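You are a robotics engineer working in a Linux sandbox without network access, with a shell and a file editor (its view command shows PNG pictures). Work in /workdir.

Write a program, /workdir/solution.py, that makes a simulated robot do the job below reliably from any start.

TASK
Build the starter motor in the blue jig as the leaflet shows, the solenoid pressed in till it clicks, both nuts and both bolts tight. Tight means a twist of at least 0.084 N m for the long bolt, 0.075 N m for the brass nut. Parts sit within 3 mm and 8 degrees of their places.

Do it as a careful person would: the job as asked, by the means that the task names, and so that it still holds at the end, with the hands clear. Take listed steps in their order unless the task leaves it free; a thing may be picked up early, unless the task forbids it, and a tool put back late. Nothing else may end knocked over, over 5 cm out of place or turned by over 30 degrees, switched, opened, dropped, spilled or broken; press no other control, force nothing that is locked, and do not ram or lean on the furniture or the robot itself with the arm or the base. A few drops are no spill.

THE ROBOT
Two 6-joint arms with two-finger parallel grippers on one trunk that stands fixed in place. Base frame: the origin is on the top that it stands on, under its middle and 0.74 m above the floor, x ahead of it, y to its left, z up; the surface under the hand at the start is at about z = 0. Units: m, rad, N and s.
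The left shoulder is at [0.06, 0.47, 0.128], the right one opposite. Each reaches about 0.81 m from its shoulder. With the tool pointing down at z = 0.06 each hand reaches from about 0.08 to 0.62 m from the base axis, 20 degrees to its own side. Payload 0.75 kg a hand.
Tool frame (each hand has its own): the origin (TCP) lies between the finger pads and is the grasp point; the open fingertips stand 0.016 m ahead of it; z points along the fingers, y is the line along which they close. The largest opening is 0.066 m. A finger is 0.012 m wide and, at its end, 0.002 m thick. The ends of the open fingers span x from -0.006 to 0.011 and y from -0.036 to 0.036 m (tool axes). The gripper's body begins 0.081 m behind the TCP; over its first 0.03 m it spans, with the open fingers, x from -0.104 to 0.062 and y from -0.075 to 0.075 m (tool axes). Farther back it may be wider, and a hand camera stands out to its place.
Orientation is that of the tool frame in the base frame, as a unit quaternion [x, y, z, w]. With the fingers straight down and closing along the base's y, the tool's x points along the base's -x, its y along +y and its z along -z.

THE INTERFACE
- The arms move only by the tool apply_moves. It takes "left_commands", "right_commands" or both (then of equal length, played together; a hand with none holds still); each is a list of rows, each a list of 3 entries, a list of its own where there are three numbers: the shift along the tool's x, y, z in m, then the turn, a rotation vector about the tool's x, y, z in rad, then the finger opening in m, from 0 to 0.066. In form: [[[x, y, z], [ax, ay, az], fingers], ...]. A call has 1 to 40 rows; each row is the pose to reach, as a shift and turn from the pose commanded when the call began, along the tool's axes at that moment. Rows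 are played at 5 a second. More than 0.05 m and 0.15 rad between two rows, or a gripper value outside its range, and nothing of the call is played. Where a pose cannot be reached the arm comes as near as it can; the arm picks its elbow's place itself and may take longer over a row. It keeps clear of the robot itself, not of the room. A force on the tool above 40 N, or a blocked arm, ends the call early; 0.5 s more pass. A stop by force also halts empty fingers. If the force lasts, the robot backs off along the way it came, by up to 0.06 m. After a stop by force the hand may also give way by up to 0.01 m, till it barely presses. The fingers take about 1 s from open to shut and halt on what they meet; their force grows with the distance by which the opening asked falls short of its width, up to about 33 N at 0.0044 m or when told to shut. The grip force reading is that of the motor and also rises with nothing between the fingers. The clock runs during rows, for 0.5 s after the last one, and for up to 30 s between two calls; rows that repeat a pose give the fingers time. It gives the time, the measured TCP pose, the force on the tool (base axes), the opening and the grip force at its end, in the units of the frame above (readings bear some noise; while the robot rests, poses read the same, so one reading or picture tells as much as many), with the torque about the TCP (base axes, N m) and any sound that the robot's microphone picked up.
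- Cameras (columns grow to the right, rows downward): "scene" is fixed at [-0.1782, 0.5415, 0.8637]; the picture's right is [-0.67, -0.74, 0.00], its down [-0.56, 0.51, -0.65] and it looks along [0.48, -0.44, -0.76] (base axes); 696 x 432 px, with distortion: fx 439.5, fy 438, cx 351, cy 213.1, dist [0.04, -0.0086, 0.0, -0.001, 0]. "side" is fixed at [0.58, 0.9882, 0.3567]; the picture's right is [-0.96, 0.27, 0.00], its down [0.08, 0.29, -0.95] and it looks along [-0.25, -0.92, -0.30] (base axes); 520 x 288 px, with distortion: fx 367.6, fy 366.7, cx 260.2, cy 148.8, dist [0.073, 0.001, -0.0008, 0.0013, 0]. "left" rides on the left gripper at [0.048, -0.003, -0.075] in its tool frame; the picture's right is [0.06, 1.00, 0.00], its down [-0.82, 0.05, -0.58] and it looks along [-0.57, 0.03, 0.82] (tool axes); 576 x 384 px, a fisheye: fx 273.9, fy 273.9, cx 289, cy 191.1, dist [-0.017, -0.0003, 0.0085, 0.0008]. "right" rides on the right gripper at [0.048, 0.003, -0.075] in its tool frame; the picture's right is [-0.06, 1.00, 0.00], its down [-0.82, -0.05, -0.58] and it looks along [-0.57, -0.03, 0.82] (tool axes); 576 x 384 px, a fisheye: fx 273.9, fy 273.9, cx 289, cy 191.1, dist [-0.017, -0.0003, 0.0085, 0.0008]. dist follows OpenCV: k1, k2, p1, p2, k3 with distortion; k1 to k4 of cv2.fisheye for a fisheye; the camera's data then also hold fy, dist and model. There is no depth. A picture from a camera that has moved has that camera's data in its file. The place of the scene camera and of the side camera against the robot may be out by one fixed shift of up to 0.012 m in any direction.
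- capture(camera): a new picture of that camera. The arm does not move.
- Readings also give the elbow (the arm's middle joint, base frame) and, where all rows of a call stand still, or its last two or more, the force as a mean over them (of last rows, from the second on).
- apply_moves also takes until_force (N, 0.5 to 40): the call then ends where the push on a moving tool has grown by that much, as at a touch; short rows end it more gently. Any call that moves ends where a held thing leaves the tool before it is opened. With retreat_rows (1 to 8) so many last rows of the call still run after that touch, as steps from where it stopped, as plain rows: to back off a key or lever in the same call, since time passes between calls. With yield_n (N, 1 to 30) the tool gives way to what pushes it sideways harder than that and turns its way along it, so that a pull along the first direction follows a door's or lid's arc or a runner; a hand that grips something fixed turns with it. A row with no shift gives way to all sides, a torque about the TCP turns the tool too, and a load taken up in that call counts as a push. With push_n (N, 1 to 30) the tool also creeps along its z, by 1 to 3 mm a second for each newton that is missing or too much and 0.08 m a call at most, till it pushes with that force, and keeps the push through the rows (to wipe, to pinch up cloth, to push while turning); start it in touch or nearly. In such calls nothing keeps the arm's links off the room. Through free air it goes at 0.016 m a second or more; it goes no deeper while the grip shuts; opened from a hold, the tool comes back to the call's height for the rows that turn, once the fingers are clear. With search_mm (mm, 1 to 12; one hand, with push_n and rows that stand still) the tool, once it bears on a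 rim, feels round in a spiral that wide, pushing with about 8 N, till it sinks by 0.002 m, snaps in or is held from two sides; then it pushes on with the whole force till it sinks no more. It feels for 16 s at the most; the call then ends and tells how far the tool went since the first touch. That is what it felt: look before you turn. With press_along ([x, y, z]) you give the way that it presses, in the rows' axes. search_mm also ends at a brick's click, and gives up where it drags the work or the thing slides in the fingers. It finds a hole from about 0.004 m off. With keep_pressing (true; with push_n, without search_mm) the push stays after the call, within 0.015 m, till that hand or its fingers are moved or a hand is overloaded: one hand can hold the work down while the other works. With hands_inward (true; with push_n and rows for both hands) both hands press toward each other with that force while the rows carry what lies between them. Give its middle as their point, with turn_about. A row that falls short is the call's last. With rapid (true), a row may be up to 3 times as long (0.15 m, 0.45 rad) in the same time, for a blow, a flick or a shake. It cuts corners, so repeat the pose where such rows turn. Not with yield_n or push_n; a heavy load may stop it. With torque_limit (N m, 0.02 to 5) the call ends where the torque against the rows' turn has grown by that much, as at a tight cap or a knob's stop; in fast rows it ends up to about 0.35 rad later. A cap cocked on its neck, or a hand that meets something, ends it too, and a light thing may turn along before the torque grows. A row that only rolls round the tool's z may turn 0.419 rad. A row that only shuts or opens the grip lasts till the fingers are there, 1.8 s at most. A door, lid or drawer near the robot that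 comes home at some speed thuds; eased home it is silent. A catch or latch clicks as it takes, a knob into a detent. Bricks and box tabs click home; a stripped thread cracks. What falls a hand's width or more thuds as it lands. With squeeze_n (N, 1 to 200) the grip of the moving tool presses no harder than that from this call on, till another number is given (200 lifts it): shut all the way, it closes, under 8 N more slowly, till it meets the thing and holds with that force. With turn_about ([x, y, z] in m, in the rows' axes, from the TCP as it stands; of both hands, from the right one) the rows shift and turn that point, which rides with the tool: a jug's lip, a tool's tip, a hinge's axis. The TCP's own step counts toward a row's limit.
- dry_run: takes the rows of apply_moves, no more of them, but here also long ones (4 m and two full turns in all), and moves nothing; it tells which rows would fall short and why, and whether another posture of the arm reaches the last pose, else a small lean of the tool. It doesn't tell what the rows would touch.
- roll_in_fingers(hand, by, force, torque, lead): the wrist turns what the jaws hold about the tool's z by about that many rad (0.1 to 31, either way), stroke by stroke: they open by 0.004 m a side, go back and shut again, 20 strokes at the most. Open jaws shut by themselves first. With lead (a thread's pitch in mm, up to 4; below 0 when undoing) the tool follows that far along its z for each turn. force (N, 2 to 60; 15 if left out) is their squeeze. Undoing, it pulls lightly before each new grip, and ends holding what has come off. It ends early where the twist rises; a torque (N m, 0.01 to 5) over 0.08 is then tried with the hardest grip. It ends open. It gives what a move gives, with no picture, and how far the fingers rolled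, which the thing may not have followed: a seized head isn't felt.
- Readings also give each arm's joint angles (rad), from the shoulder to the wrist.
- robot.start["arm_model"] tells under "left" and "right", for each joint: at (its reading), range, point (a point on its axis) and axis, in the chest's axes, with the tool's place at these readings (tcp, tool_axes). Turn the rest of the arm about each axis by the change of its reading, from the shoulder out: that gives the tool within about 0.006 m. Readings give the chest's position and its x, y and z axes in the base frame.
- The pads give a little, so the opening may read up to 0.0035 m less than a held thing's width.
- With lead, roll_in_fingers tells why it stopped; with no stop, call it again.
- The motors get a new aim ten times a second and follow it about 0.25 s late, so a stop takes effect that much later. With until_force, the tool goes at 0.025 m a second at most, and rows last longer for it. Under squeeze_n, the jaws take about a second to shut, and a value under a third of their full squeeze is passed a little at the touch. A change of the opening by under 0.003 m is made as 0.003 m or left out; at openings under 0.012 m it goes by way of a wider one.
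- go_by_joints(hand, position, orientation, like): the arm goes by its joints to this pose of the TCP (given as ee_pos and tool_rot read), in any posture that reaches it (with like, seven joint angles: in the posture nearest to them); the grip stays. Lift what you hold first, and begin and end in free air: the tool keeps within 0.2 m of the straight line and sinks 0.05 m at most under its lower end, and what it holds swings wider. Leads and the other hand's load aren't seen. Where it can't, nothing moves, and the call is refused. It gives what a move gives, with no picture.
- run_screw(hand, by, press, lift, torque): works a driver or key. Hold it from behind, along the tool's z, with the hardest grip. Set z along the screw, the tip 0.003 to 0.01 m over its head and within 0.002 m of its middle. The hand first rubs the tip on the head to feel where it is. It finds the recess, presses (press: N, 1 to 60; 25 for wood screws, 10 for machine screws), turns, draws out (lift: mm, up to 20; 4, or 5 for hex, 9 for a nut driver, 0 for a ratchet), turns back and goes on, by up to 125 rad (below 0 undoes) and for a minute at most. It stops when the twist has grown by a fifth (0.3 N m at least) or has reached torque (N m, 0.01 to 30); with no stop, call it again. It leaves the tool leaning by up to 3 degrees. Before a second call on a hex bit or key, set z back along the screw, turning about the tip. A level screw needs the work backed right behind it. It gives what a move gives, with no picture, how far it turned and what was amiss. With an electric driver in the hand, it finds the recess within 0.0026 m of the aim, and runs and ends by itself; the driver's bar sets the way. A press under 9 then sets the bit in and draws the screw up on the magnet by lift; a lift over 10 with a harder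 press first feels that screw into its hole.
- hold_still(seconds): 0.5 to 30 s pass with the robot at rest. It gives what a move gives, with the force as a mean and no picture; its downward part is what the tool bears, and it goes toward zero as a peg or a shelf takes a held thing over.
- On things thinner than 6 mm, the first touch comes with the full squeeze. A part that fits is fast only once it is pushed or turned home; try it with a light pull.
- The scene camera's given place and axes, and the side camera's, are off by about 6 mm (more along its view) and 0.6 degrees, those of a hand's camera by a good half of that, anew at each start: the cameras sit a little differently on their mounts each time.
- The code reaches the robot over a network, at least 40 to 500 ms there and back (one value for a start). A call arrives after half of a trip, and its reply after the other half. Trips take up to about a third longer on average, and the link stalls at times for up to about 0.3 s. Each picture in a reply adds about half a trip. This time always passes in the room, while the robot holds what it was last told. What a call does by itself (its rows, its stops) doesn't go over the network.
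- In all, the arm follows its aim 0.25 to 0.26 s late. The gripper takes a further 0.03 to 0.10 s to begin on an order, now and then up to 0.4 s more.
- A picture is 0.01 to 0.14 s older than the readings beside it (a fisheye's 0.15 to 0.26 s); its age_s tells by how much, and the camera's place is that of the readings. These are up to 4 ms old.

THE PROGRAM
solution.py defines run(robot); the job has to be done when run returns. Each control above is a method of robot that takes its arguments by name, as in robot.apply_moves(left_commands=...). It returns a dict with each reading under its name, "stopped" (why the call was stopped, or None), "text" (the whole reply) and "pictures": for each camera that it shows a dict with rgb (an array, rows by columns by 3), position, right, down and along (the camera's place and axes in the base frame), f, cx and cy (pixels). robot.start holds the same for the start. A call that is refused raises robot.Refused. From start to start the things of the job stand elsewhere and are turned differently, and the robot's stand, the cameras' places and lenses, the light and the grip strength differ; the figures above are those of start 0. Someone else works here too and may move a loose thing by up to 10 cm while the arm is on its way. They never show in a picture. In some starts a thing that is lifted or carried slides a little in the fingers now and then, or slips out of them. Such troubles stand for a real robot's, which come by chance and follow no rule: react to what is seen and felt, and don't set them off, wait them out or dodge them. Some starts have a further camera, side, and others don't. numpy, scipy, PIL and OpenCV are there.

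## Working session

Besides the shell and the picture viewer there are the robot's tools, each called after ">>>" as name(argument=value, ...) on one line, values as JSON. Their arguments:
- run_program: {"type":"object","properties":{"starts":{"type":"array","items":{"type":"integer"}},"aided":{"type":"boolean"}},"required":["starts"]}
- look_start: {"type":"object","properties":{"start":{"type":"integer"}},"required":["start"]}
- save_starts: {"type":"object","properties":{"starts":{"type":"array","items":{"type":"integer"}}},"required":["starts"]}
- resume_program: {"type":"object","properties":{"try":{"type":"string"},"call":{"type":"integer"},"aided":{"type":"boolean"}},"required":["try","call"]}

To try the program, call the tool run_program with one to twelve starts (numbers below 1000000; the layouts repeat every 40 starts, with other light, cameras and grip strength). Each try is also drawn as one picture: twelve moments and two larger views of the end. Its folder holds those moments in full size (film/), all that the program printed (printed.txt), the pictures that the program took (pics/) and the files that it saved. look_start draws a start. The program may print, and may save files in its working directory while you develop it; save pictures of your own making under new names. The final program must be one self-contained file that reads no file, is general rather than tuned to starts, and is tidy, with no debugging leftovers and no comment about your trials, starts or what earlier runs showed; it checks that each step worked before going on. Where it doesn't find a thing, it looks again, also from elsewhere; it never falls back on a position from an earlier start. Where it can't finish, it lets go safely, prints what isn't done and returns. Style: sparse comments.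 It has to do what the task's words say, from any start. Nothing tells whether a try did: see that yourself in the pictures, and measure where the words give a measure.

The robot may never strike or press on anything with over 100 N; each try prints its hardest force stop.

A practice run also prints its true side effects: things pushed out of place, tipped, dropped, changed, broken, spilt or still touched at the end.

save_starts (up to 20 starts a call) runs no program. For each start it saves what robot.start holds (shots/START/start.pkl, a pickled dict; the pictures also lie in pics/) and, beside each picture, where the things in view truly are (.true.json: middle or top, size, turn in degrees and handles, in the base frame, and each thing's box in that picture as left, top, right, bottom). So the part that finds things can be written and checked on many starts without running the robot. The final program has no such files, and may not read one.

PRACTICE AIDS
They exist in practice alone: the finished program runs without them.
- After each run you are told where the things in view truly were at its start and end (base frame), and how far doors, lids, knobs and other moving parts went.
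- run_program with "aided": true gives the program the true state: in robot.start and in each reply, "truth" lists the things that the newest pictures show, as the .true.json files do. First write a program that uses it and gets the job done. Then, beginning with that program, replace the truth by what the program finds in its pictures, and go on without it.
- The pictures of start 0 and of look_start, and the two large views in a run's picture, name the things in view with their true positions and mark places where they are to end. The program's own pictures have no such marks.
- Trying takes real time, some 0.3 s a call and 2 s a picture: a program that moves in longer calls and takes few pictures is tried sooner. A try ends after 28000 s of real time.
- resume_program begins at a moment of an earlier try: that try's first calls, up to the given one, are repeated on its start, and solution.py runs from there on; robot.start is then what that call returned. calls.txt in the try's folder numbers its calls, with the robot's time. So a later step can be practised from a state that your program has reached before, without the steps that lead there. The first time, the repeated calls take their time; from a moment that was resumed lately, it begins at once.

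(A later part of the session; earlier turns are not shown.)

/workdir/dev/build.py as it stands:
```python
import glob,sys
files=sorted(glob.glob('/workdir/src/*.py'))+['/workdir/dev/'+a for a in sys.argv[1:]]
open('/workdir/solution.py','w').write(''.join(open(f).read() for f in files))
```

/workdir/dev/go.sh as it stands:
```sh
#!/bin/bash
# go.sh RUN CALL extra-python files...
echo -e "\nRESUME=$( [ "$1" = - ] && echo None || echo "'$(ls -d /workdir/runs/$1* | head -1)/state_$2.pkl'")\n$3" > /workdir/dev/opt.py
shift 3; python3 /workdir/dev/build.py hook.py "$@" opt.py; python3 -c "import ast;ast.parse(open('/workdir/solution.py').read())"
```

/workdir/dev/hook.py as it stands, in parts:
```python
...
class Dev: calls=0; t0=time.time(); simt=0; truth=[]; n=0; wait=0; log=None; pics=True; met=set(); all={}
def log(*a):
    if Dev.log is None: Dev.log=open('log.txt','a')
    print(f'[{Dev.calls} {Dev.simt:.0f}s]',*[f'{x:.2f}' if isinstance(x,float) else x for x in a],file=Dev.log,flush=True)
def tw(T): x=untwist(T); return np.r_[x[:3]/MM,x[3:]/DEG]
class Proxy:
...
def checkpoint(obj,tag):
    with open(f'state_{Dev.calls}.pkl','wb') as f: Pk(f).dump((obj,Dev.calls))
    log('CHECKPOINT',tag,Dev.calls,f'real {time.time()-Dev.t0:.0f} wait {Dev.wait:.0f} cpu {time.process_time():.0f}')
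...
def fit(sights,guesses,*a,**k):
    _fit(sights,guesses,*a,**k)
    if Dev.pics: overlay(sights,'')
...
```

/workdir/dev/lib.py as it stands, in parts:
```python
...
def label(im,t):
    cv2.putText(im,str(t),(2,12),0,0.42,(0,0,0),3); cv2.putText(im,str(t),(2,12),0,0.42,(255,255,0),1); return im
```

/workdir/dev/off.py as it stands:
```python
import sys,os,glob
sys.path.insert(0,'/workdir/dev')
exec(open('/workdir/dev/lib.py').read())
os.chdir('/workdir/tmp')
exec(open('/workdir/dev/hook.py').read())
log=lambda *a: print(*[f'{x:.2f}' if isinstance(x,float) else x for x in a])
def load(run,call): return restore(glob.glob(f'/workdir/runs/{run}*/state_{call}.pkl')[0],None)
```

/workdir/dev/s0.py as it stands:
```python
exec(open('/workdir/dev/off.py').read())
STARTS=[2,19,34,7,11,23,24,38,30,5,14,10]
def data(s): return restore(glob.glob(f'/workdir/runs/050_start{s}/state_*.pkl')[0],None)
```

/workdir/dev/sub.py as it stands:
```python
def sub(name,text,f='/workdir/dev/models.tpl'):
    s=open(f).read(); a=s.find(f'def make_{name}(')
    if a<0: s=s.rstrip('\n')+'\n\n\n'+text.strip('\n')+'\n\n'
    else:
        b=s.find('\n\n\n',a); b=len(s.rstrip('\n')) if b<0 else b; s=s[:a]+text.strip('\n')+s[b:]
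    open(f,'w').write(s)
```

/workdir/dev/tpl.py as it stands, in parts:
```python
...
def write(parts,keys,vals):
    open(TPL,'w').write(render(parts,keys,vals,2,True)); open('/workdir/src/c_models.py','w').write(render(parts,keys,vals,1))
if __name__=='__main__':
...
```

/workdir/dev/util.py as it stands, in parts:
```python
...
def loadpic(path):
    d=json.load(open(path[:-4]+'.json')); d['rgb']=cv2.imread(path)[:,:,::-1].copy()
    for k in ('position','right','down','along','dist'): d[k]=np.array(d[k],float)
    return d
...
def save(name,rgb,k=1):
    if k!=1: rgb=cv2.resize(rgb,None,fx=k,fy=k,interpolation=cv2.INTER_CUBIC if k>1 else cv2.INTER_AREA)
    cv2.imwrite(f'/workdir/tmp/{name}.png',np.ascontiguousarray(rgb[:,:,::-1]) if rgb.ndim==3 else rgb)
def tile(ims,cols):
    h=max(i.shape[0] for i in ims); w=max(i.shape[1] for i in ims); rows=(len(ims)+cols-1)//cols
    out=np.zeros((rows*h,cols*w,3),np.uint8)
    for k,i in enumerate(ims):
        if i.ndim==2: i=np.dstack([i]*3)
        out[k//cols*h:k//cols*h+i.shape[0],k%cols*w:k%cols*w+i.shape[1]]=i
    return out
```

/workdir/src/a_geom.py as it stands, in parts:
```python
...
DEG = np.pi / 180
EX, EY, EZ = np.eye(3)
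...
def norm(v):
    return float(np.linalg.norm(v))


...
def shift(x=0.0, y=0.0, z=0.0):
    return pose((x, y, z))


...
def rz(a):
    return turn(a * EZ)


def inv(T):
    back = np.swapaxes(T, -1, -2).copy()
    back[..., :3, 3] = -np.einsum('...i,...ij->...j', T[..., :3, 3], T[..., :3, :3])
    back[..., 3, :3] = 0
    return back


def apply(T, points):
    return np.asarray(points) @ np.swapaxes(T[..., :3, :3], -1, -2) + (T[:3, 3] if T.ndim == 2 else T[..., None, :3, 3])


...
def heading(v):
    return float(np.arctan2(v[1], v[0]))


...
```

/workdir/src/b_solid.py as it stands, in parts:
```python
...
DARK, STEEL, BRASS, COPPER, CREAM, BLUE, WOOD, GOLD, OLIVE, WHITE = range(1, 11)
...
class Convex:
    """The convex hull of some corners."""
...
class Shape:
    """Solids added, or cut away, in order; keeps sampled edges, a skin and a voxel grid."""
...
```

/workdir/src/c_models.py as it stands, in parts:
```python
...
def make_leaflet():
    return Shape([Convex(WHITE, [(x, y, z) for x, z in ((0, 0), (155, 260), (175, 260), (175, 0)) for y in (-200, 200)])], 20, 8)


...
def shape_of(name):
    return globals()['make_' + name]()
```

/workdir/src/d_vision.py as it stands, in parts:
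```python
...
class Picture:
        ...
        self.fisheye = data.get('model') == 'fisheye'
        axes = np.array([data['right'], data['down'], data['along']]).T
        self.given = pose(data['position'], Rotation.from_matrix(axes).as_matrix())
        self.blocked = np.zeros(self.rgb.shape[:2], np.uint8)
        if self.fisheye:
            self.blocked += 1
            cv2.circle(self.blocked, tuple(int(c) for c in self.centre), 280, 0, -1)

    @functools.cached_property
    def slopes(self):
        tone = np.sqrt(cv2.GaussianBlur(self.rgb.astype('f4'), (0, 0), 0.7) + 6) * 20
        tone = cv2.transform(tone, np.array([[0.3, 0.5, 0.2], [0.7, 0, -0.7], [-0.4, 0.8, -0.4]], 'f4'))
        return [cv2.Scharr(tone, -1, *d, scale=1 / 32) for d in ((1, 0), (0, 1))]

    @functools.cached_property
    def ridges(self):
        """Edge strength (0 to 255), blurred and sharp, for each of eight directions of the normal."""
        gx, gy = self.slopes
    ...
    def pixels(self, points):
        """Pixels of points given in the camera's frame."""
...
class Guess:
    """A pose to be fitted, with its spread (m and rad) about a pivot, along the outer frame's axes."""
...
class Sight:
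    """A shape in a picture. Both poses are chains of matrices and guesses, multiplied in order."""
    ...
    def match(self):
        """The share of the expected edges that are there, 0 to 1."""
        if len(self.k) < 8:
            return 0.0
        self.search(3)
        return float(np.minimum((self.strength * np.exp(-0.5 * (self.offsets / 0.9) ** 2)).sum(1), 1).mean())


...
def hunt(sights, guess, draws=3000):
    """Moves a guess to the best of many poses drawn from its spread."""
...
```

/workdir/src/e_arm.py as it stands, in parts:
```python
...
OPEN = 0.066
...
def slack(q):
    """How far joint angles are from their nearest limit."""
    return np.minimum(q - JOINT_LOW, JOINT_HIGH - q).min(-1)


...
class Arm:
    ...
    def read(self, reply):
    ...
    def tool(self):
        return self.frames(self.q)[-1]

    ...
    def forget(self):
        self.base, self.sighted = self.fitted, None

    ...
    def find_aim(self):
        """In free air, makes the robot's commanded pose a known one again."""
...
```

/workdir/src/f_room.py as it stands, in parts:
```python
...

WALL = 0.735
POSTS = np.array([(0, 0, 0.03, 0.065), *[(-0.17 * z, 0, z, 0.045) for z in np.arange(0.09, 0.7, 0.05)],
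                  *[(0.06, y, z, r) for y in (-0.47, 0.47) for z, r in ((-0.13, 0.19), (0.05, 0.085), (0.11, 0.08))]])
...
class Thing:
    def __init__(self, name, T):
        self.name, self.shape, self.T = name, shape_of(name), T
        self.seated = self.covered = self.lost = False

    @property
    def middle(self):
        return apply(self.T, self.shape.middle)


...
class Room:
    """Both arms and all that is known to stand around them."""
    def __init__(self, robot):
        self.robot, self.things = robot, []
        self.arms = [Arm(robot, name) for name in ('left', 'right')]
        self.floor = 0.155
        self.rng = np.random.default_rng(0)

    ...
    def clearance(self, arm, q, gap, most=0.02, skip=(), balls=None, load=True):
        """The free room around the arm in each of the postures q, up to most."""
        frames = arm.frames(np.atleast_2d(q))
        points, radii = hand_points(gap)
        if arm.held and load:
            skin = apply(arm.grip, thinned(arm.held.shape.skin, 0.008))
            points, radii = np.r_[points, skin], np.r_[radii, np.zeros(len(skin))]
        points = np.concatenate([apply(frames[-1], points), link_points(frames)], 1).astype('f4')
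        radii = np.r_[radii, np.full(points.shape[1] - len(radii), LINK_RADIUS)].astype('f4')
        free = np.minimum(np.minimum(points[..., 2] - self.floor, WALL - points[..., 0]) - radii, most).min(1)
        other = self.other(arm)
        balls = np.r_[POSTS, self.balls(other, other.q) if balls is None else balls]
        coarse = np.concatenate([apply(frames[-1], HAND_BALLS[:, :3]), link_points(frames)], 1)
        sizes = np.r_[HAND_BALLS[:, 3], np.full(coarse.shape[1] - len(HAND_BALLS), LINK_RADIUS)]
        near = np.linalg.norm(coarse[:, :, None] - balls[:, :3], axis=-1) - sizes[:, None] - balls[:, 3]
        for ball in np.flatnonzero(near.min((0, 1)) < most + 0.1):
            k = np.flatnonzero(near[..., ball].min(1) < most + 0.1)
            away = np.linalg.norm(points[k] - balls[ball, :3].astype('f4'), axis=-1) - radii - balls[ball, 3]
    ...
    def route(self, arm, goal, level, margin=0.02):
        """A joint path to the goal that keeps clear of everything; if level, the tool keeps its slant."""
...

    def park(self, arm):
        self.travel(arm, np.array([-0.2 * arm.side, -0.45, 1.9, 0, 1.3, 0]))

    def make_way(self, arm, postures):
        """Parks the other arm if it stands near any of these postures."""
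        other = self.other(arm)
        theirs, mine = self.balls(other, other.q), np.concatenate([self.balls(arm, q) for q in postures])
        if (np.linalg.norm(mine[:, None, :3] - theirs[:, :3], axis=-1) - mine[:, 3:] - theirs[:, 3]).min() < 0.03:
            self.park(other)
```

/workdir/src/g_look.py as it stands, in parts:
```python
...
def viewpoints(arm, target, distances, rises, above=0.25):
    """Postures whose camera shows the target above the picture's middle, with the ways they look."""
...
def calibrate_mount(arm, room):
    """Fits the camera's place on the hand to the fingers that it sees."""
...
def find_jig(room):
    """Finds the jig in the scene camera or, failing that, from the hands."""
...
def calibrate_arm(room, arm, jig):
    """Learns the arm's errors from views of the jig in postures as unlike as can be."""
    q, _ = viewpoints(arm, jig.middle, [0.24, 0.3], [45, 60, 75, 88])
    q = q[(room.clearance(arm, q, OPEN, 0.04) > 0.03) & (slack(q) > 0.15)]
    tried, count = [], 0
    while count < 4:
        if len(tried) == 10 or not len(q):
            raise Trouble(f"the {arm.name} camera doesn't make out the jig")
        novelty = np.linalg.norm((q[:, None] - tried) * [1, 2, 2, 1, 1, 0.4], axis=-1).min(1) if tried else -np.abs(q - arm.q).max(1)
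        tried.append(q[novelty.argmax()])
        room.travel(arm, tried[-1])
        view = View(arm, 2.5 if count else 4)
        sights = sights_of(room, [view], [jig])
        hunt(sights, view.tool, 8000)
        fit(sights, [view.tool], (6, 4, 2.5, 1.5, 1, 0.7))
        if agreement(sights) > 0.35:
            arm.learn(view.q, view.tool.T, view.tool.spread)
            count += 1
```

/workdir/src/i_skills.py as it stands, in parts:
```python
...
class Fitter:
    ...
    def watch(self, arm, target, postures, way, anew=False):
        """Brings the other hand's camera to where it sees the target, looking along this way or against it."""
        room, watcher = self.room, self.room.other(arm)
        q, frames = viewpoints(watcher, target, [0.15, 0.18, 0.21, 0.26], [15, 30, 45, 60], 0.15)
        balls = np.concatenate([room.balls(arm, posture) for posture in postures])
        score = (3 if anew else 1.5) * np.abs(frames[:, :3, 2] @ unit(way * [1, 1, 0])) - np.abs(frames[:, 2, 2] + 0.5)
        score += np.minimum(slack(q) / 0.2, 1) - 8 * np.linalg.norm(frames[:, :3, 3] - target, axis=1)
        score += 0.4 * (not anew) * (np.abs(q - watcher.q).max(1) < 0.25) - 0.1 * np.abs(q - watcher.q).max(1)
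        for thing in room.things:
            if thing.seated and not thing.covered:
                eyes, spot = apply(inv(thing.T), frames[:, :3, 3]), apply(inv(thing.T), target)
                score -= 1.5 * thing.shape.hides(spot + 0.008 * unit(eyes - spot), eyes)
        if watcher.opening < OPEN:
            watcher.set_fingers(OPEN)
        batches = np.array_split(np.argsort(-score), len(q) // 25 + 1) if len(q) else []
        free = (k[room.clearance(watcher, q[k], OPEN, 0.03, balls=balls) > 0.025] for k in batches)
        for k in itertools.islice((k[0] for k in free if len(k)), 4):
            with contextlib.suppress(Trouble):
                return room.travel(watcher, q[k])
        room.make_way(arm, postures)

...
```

View /workdir/tmp/a.png

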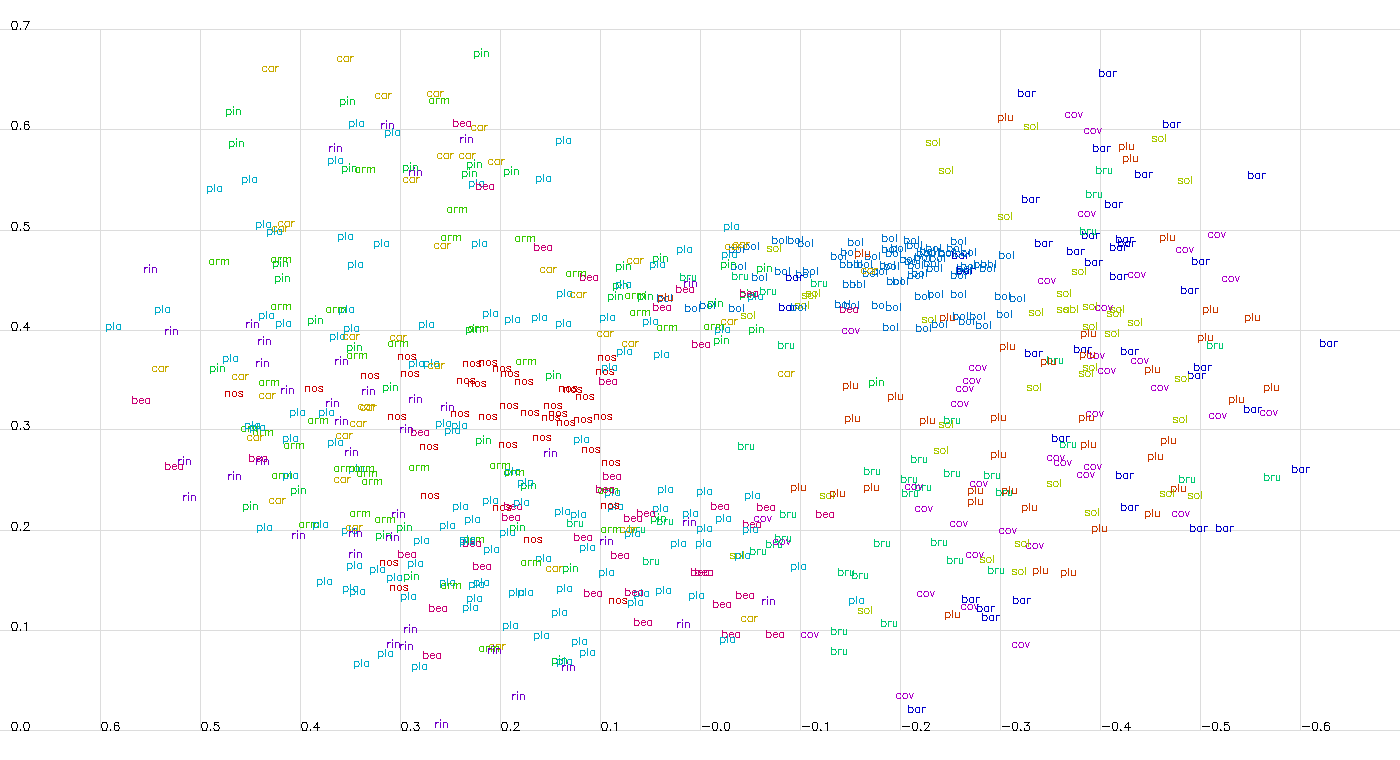

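```bash
cd /workdir/dev; cat > t2.py <<'E'
exec(open('/workdir/dev/s0.py').read())
Dev.pics=False
ims=[]
for s in [2,19,30,11,38,24]:
    room,views,tr=data(s)
    f=sorted(glob.glob(f'/workdir/runs/050_start{s}/pics/*scene*.png'))[-1]
    pic=Picture(loadpic(f)); jig=room.things[0]
    g=Guess(room.things[1].T,(0.015,0.04,0.004),(0.004,0.03,0.06))
    sg=[Sight(pic,[pic.given],shape_of('leaflet'),[g])]
    hunt(sg,g,8000); fit(sg,[g])
    print(s,jig.T[:2,3],heading(jig.T[:3,1])/DEG,tw(inv(jig.T@rz(np.pi/2))@g.T),sg[0].match())
    im=pic.rgb.copy(); sh=shape_of('leaflet')
    uv=pic.pixels(apply(inv(pic.given)@g.T,sh.points)).astype(int)
    for u in uv: cv2.circle(im,tuple(map(int,u)),1,(255,0,0),-1)
    ims.append(label(im[:300,100:560].copy(),s))
save('a',tile(ims,3))
E
python3 t2.py
```

```text
2 [0.3 0.1] 0.07654427459410158 [206.6 -24.3   5.9   0.    3.3   2.4] 0.4439126078667381
19 [0.3 0.1] -0.8324466119384772 [231.8   1.3 -16.9  -0.2  -1.3  -1.6] 0.4677944226893747
30 [ 0.3 -0. ] 1.8649406472037888 [ 205.3 -114.4    7.7    0.1    2.    -0.1] 0.40289060789536213
11 [ 0.3 -0.1] -0.5480023646985706 [210.4 -20.4  -1.7  -0.1  -0.1  -3.3] 0.40548401961040226
38 [ 0.3 -0. ] 0.23552765647240098 [209.8  18.6   0.3  -0.4  -5.5   0. ] 0.4125491804665112
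24 [ 0.3 -0.1] 3.6816263325532463 [201.5 -26.7   6.3   0.2   2.6   2.8] 0.4618400385793791
```

View /workdir/tmp/a.png

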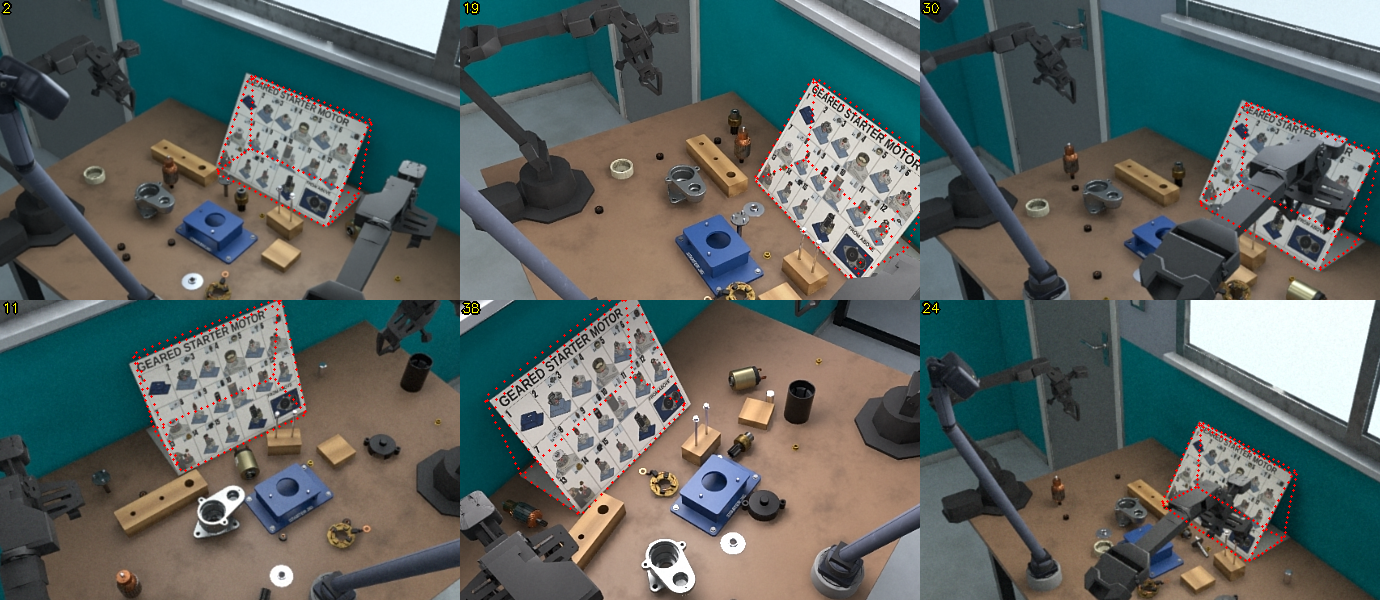

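```bash
cd /workdir/dev; cat > t2.py <<'E'
exec(open('/workdir/dev/s0.py').read())
Dev.pics=False
D=[]
for s in [2,19,30,11,38,24,7,5]:
    room,views,tr=data(s)
    f=sorted(glob.glob(f'/workdir/runs/050_start{s}/pics/*scene*.png'))[-1]
    pic=Picture(loadpic(f)); jig=room.things[0]
    g=Guess(room.things[1].T,(0.015,0.04,0.004),(0.004,0.03,0.06))
    sg=[Sight(pic,[pic.given],shape_of('leaflet'),[g])]
    hunt(sg,g,8000); fit(sg,[g]); D.append((s,pic,jig,shift(*g.T[:2,3])))
def card(W,dx,h): return Shape([Convex(WHITE,[(x+t,y,z) for x,z in ((0,0),(dx,h)) for t in (0,1) for y in (-W,W)])],12,8)
def sc(W,dx,h,show=False):
    sh=Shape([Convex(WHITE,[(x,y,z) for x,z in ((0,0),(dx,h),(dx+1,h),(dx+1,0)) for y in (-W,W)])],12,8); out=[]; ims=[]
    for s,pic,jig,T in D:
        g=Guess(T,(0.015,0.015,0.001),(0.002,0.002,0.04)); c=Guess(pic.given,0.005,0.01)
        sg=[Sight(pic,[c],sh,[g]),Sight(pic,[c],jig.shape,[jig.T])]
        hunt(sg[:1],g,3000); fit(sg,[g,c]); out.append(sg[0].match())
        if show:
            print(s,tw(inv(jig.T@rz(np.pi/2))@g.T),tw(g.T),out[-1])
            im=pic.rgb.copy()
            for u in pic.pixels(apply(inv(c.T)@g.T,sh.points[sg[0].k])).astype(int): cv2.circle(im,tuple(map(int,u)),1,(255,0,0),-1)
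            ims.append(label(im[:300,100:560].copy(),s))
    if show: save('a',tile(ims[:6],3))
    return np.mean(out)
p=np.array([188.,150,260]); best=sc(*p)
for step in (10,5,3):
  for it in range(2):
    for a in range(3):
        for d in (-step,step):
            q=p.copy(); q[a]+=d; v=sc(*q)
            if v>best: best,p=v,q
  print(p,best)
sc(*p,True)
E
time python3 t2.py
```

```text
[178. 160. 260.] 0.7038841354809197
[173. 150. 265.] 0.7275177118485561
[173. 147. 265.] 0.7276172696090052
2 [218.6 -48.1   0.5   0.    0.   -0.6] [539.3  18.    0.5   0.    0.   -0.5] 0.7478217085800161
19 [220.6  10.5   0.3   0.    0.   -1.2] [549.7  77.9   0.3   0.    0.   -2. ] 0.7340318907869174
30 [ 217.2 -135.1    0.7    0.     0.    -3.6] [ 546.4 -170.1    0.7    0.     0.    -1.7] 0.6102458852631399
11 [215.2  19.6   0.1  -0.    0.   -0.7] [474.7 -75.3   0.1  -0.    0.   -1.3] 0.7454434952681893
38 [216.5  41.2  -0.1  -0.    0.   -0.6] [547.9  27.8  -0.1  -0.    0.   -0.4] 0.7488443857579885
24 [219.9 -51.1  -0.4  -0.    0.   -0.6] [ 527.3 -127.1   -0.4   -0.     0.     3.1] 0.6521280128634662
7 [224.7  10.8   0.3  -0.    0.   -0.7] [553.  -37.9   0.3  -0.    0.   -1. ] 0.7221601495914962
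5 [215.2 -57.1   0.5   0.1   0.    0.8] [532.7 -71.9   0.5   0.1   0.    1. ] 0.8602626287608274
real	0m7.269s
user	0m14.184s
sys	0m0.104s
```

View /workdir/tmp/a.png

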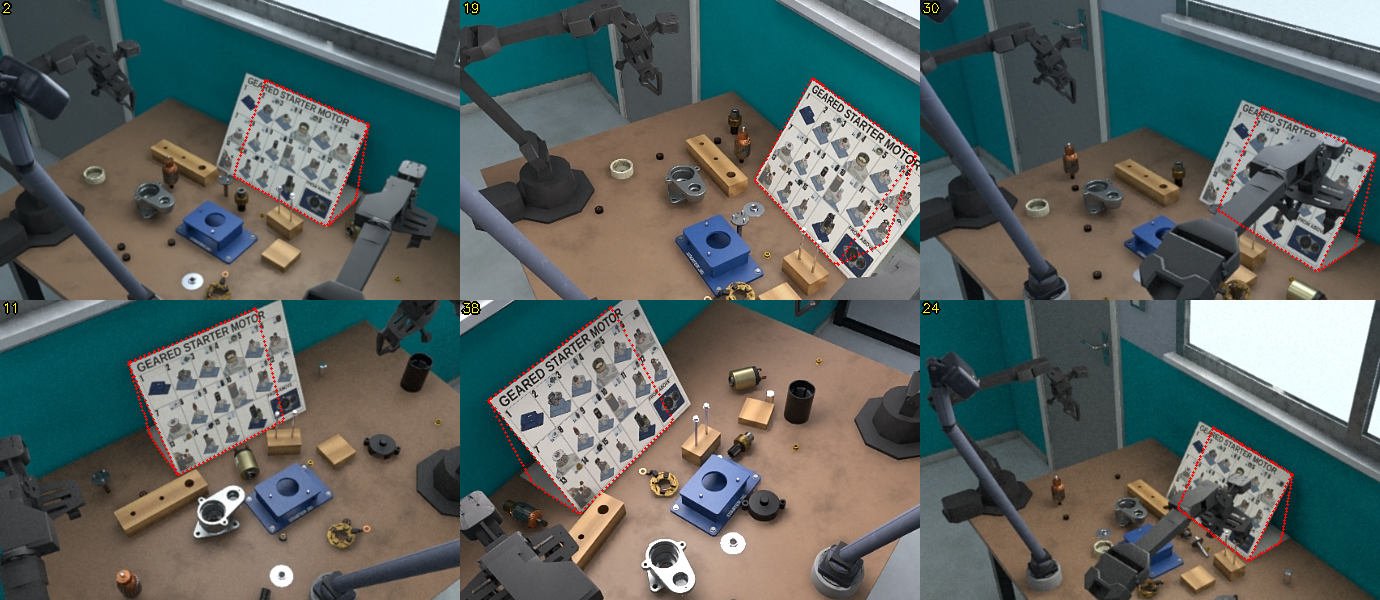

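```bash
cd /workdir/dev; sed -i 's/^p=np.array(\[188.,150,260\])/p=np.array([208.,150,265])/; s/for step in (10,5,3)/for step in (5,3,2)/' t2.py; python3 t2.py
```

```text
[213. 150. 265.] 0.8073448498392934
[213. 150. 265.] 0.8073448498392934
[213. 150. 265.] 0.8073448498392934
2 [219.3  -9.7   0.1   0.    0.   -0.9] [540.   56.4   0.1   0.    0.   -0.8] 0.8577030669232039
19 [220.8 -28.1  -0.3   0.1  -0.   -1. ] [549.3  39.3  -0.3   0.1  -0.   -1.8] 0.7761152737284682
30 [219.6 -96.4   0.5   0.    0.   -3.5] [ 547.4 -131.4    0.5    0.     0.    -1.6] 0.7252972417565543
11 [216.6 -19.1  -0.4  -0.    0.   -0.5] [ 475.8 -114.    -0.4   -0.     0.    -1. ] 0.847776999146253
38 [217.8   2.6  -0.7   0.1  -0.   -0.2] [549.3 -10.8  -0.7   0.1  -0.    0. ] 0.8481240025936888
24 [221.9 -14.7  -0.9  -0.    0.   -1.4] [526.9 -90.7  -0.9  -0.    0.    2.3] 0.7495211677647793
7 [224.9 -26.3  -0.3  -0.1  -0.   -1.2] [553.  -75.   -0.3  -0.1  -0.   -1.4] 0.7189092216997921
5 [218.  -20.   -0.6   0.    0.    0.6] [535.3 -34.8  -0.6   0.    0.    0.9] 0.935311825101608
```

```bash
cd /workdir; cp -r src tmp/src_bak3; grep -n "leaflet" -A2 dev/models.tpl; python3 - <<'E'
import re
def sub(f,a,b,n=1):
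    s=open(f).read(); assert s.count(a)>=1,(f,a); open(f,'w').write(s.replace(a,b) if n==0 else s.replace(a,b,n))
for f in ('dev/models.tpl','src/c_models.py'):
    sub(f,"((0, 0), (155, 260), (175, 260), (175, 0)) for y in (-200, 200)])], 20, 8)","((0, 0), (150, 265), (151, 265), (151, 0)) for y in (-213, 213)])], 12, 8)")
sub('src/f_room.py',"WALL = 0.735\n","")
sub('src/f_room.py',"        self.floor = 0.155\n","        self.floor, self.wall = 0.155, np.array([1, 0, 0, 0.68])\n")
sub('src/f_room.py',"WALL - points[..., 0])","self.wall[3] - points @ self.wall[:3])")
sub('src/f_room.py',"    def park(self, arm):",'''    def visit(self, arm, postures, balls=None):
        """Brings the open hand to the first of these postures that has room; tells whether it could."""
        batches = np.array_split(postures, len(postures) // 25 + 1)
        free = (q[self.clearance(arm, q, OPEN, 0.03, balls=balls) > 0.025] for q in batches if len(q))
        for q in itertools.islice((q[0] for q in free if len(q)), 4):
            with contextlib.suppress(Trouble):
                self.travel(arm, q)
                return True
        return False

    def park(self, arm):''')
sub('src/i_skills.py','''        batches = np.array_split(np.argsort(-score), len(q) // 25 + 1) if len(q) else []
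        free = (k[room.clearance(watcher, q[k], OPEN, 0.03, balls=balls) > 0.025] for k in batches)
        for k in itertools.islice((k[0] for k in free if len(k)), 4):
            with contextlib.suppress(Trouble):
                return room.travel(watcher, q[k])
        room.make_way(arm, postures)''','''        if not room.visit(watcher, q[np.argsort(-score)], balls):
            room.make_way(arm, postures)''')
sub('src/d_vision.py','''    @functools.cached_property
    def slopes(self):''','''    @property
    @functools.lru_cache(10)
    def slopes(self):''')
sub('src/d_vision.py','''    @functools.cached_property
    def ridges(self):''','''    @property
    @functools.lru_cache(16)
    def ridges(self):''')
sub('src/g_look.py','''    tried, count = [], 0
    while count < 4:''','''    tried, views = [], []
    while len(views) < 4:''')
sub('src/g_look.py',"2.5 if count else 4","2.5 if views else 4")
sub('src/g_look.py',"            count += 1","            views.append(view)\n    return views")
E
cat > src/k_survey.py <<'E'


# ---------------------------------------------------------------- finding the parts

def view_of(room, arm, target, distances=(0.3, 0.34), rises=(55, 65, 77, 89), way=-EZ):
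    """Brings the hand's camera to the target, looking along this way if it can; gives a list of one view or none."""
    q, frames = viewpoints(arm, target, distances, rises, 0.15)
    cost = 0.5 * np.abs((q - arm.q) * [1, 1, 1, 1, 1, 0.5]).max(1) - np.minimum(slack(q) / 0.2, 1)
    q = q[np.argsort(cost + 8 * np.linalg.norm(frames[:, :3, 3] - target, axis=1) - 3 * frames[:, :3, 2] @ way)]
    if len(q):
        room.make_way(arm, q[:1])
    if not room.visit(arm, q):
        return []
    arm.forget()
    return [View(arm)]


def look_round(room, arm):
    """Views of the arm's half of the bench."""
    targets = [(0.1, 0.2), (0.18, 0.08), (0.3, 0.12), (0.43, 0.07), (0.46, 0.2), (0.58, 0.27), (0.58, 0.44), (0.45, 0.54),
               (0.42, 0.37), (0.3, 0.54), (0.28, 0.4), (0.27, 0.26), (0.14, 0.31)]
    views = [view for x, y in targets for view in view_of(room, arm, np.array([x, y * arm.side, 0]))]
    room.park(arm)
    return views


def find_leaflet(room, jig):
    """Fits the leaflet, which stands behind the jig and before the wall."""
    behind = jig.T @ rz(np.pi / 2)
    room.wall = np.r_[behind[:3, 0], behind[:3, 0] @ behind[:3, 3] + 0.405]
    picture = Picture(room.robot.capture(camera='scene')['pictures']['scene'])
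    leaflet = Guess(behind @ shift(0.22, -0.02), (0.012, 0.04, 0.002), (0.003, 0.003, 0.03))
    sights = [Sight(picture, [picture.given], shape_of('leaflet'), [leaflet])]
    hunt(sights, leaflet, 10000)
    fit(sights, [leaflet])
    log('leaflet', tw(inv(behind) @ leaflet.T), sights[0].match())
    return Thing('leaflet', leaflet.T)


def wake(room):
    """Calibrates both arms at the jig; gives the views taken for that."""
    views = []
    for arm in room.arms:
        arm.find_aim()
        calibrate_mount(arm, room)
    for arm in room.arms:
        room.park(arm)
    jig = find_jig(room)
    room.things += [jig, find_leaflet(room, jig)]
    for arm in room.arms:
        views += calibrate_arm(room, arm, jig)
        room.park(arm)
    return views
E
cat > dev/x7.py <<'E'
RESUME=None
def run(robot):
    robot=Proxy(robot); Dev.pics=False
    try:
        room=Room(robot); views=wake(room)
        for arm in room.arms: views+=look_round(room,arm)
        log('views',len(views))
        checkpoint((room,views,list(Dev.all.values())),'survey')
    except Exception: traceback.print_exc(file=sys.stdout)
E
cat > dev/t3.py <<'E'
exec(open('/workdir/dev/s0.py').read())
for s in (2,11):
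  room,views,tr=data(s); jig=room.things[0]; room.things[1]=Thing('leaflet',jig.T@rz(np.pi/2)@shift(.22,-.02)); room.wall=np.array([1,0,0,jig.T[0,3]+.405])
  def travel(self,arm,goal,speed=0):
    p=self.route(arm,goal,False); arm.q=goal
  Room.travel=travel
  class View:
    def __init__(s,arm): s.c=arm.tool@arm.mount
  for arm in room.arms:
    t=time.time()
    vs=look_round(room,arm); print(len(vs),time.time()-t)
    print(np.array([np.r_[v.c[:3,3]*100,v.c[2,2]] for v in vs]).T)
E
cd dev; python3 t3.py
```

```text
157:def make_leaflet():
158-    return Shape([Convex(WHITE, [(x, y, z) for x, z in ((0, 0), (155, 260), (175, 260), (175, 0)) for y in (-200, 200)])], 20, 8)
159-
13 0.17642688751220703
[[16.5 18.4 29.9 42.9 46.3 57.6 58.5 51.5 42.3 30.5 28.3 25.3 14.1]
 [21.7  8.4 11.5  7.5 19.5 27.4 43.9 52.3 36.5 54.  39.5 32.5 31.5]
 [29.2 30.  30.  30.  30.  30.  30.  29.2 30.  30.  30.  29.2 30. ]
 [-1.  -1.  -1.  -1.  -1.  -1.  -1.  -0.9 -1.  -1.  -1.  -1.  -1. ]]
13 0.12311983108520508
[[ 16.5  18.4  29.9  42.9  46.3  57.6  58.5  49.8  42.1  35.8  28.3  25.3  14.1]
 [-21.7  -8.4 -11.5  -7.5 -19.5 -27.4 -43.7 -49.2 -36.5 -50.6 -39.5 -32.5 -31.5]
 [ 29.2  30.   30.   30.   30.   30.   30.   29.2  30.   29.2  30.   29.2  30. ]
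 [ -1.   -1.   -1.   -1.   -1.   -1.   -1.   -0.9  -1.   -0.9  -1.   -1.   -1. ]]
13 0.12098240852355957
[[16.5 18.4 29.9 42.9 46.3 57.6 58.5 51.5 42.3 36.5 28.3 25.3 14.1]
 [21.7  8.4 11.5  7.5 19.5 27.4 43.9 52.3 36.5 52.3 39.5 32.5 31.5]
 [29.2 30.  30.  30.  30.  30.  30.  29.2 30.  29.2 30.  29.2 30. ]
 [-1.  -1.  -1.  -1.  -1.  -1.  -1.  -0.9 -1.  -0.9 -1.  -1.  -1. ]]
13 0.1971299648284912
[[ 16.5  18.4  29.9  43.   46.   52.6  57.5  51.5  42.3  36.5  28.3  25.3  14.1]
 [-21.7  -8.4 -11.5 -13.7 -20.5 -32.4 -44.3 -52.3 -36.5 -52.3 -39.5 -32.5 -31.5]
 [ 29.2  30.   30.   29.2  30.   33.1  30.   29.2  30.   29.2  30.   29.2  30. ]
 [ -1.   -1.   -1.   -1.   -1.   -1.   -1.   -0.9  -1.   -0.9  -1.   -1.   -1. ]]
```

```bash
cd /workdir; dev/go.sh - - "" x7.py
```

```text
(no output)
```

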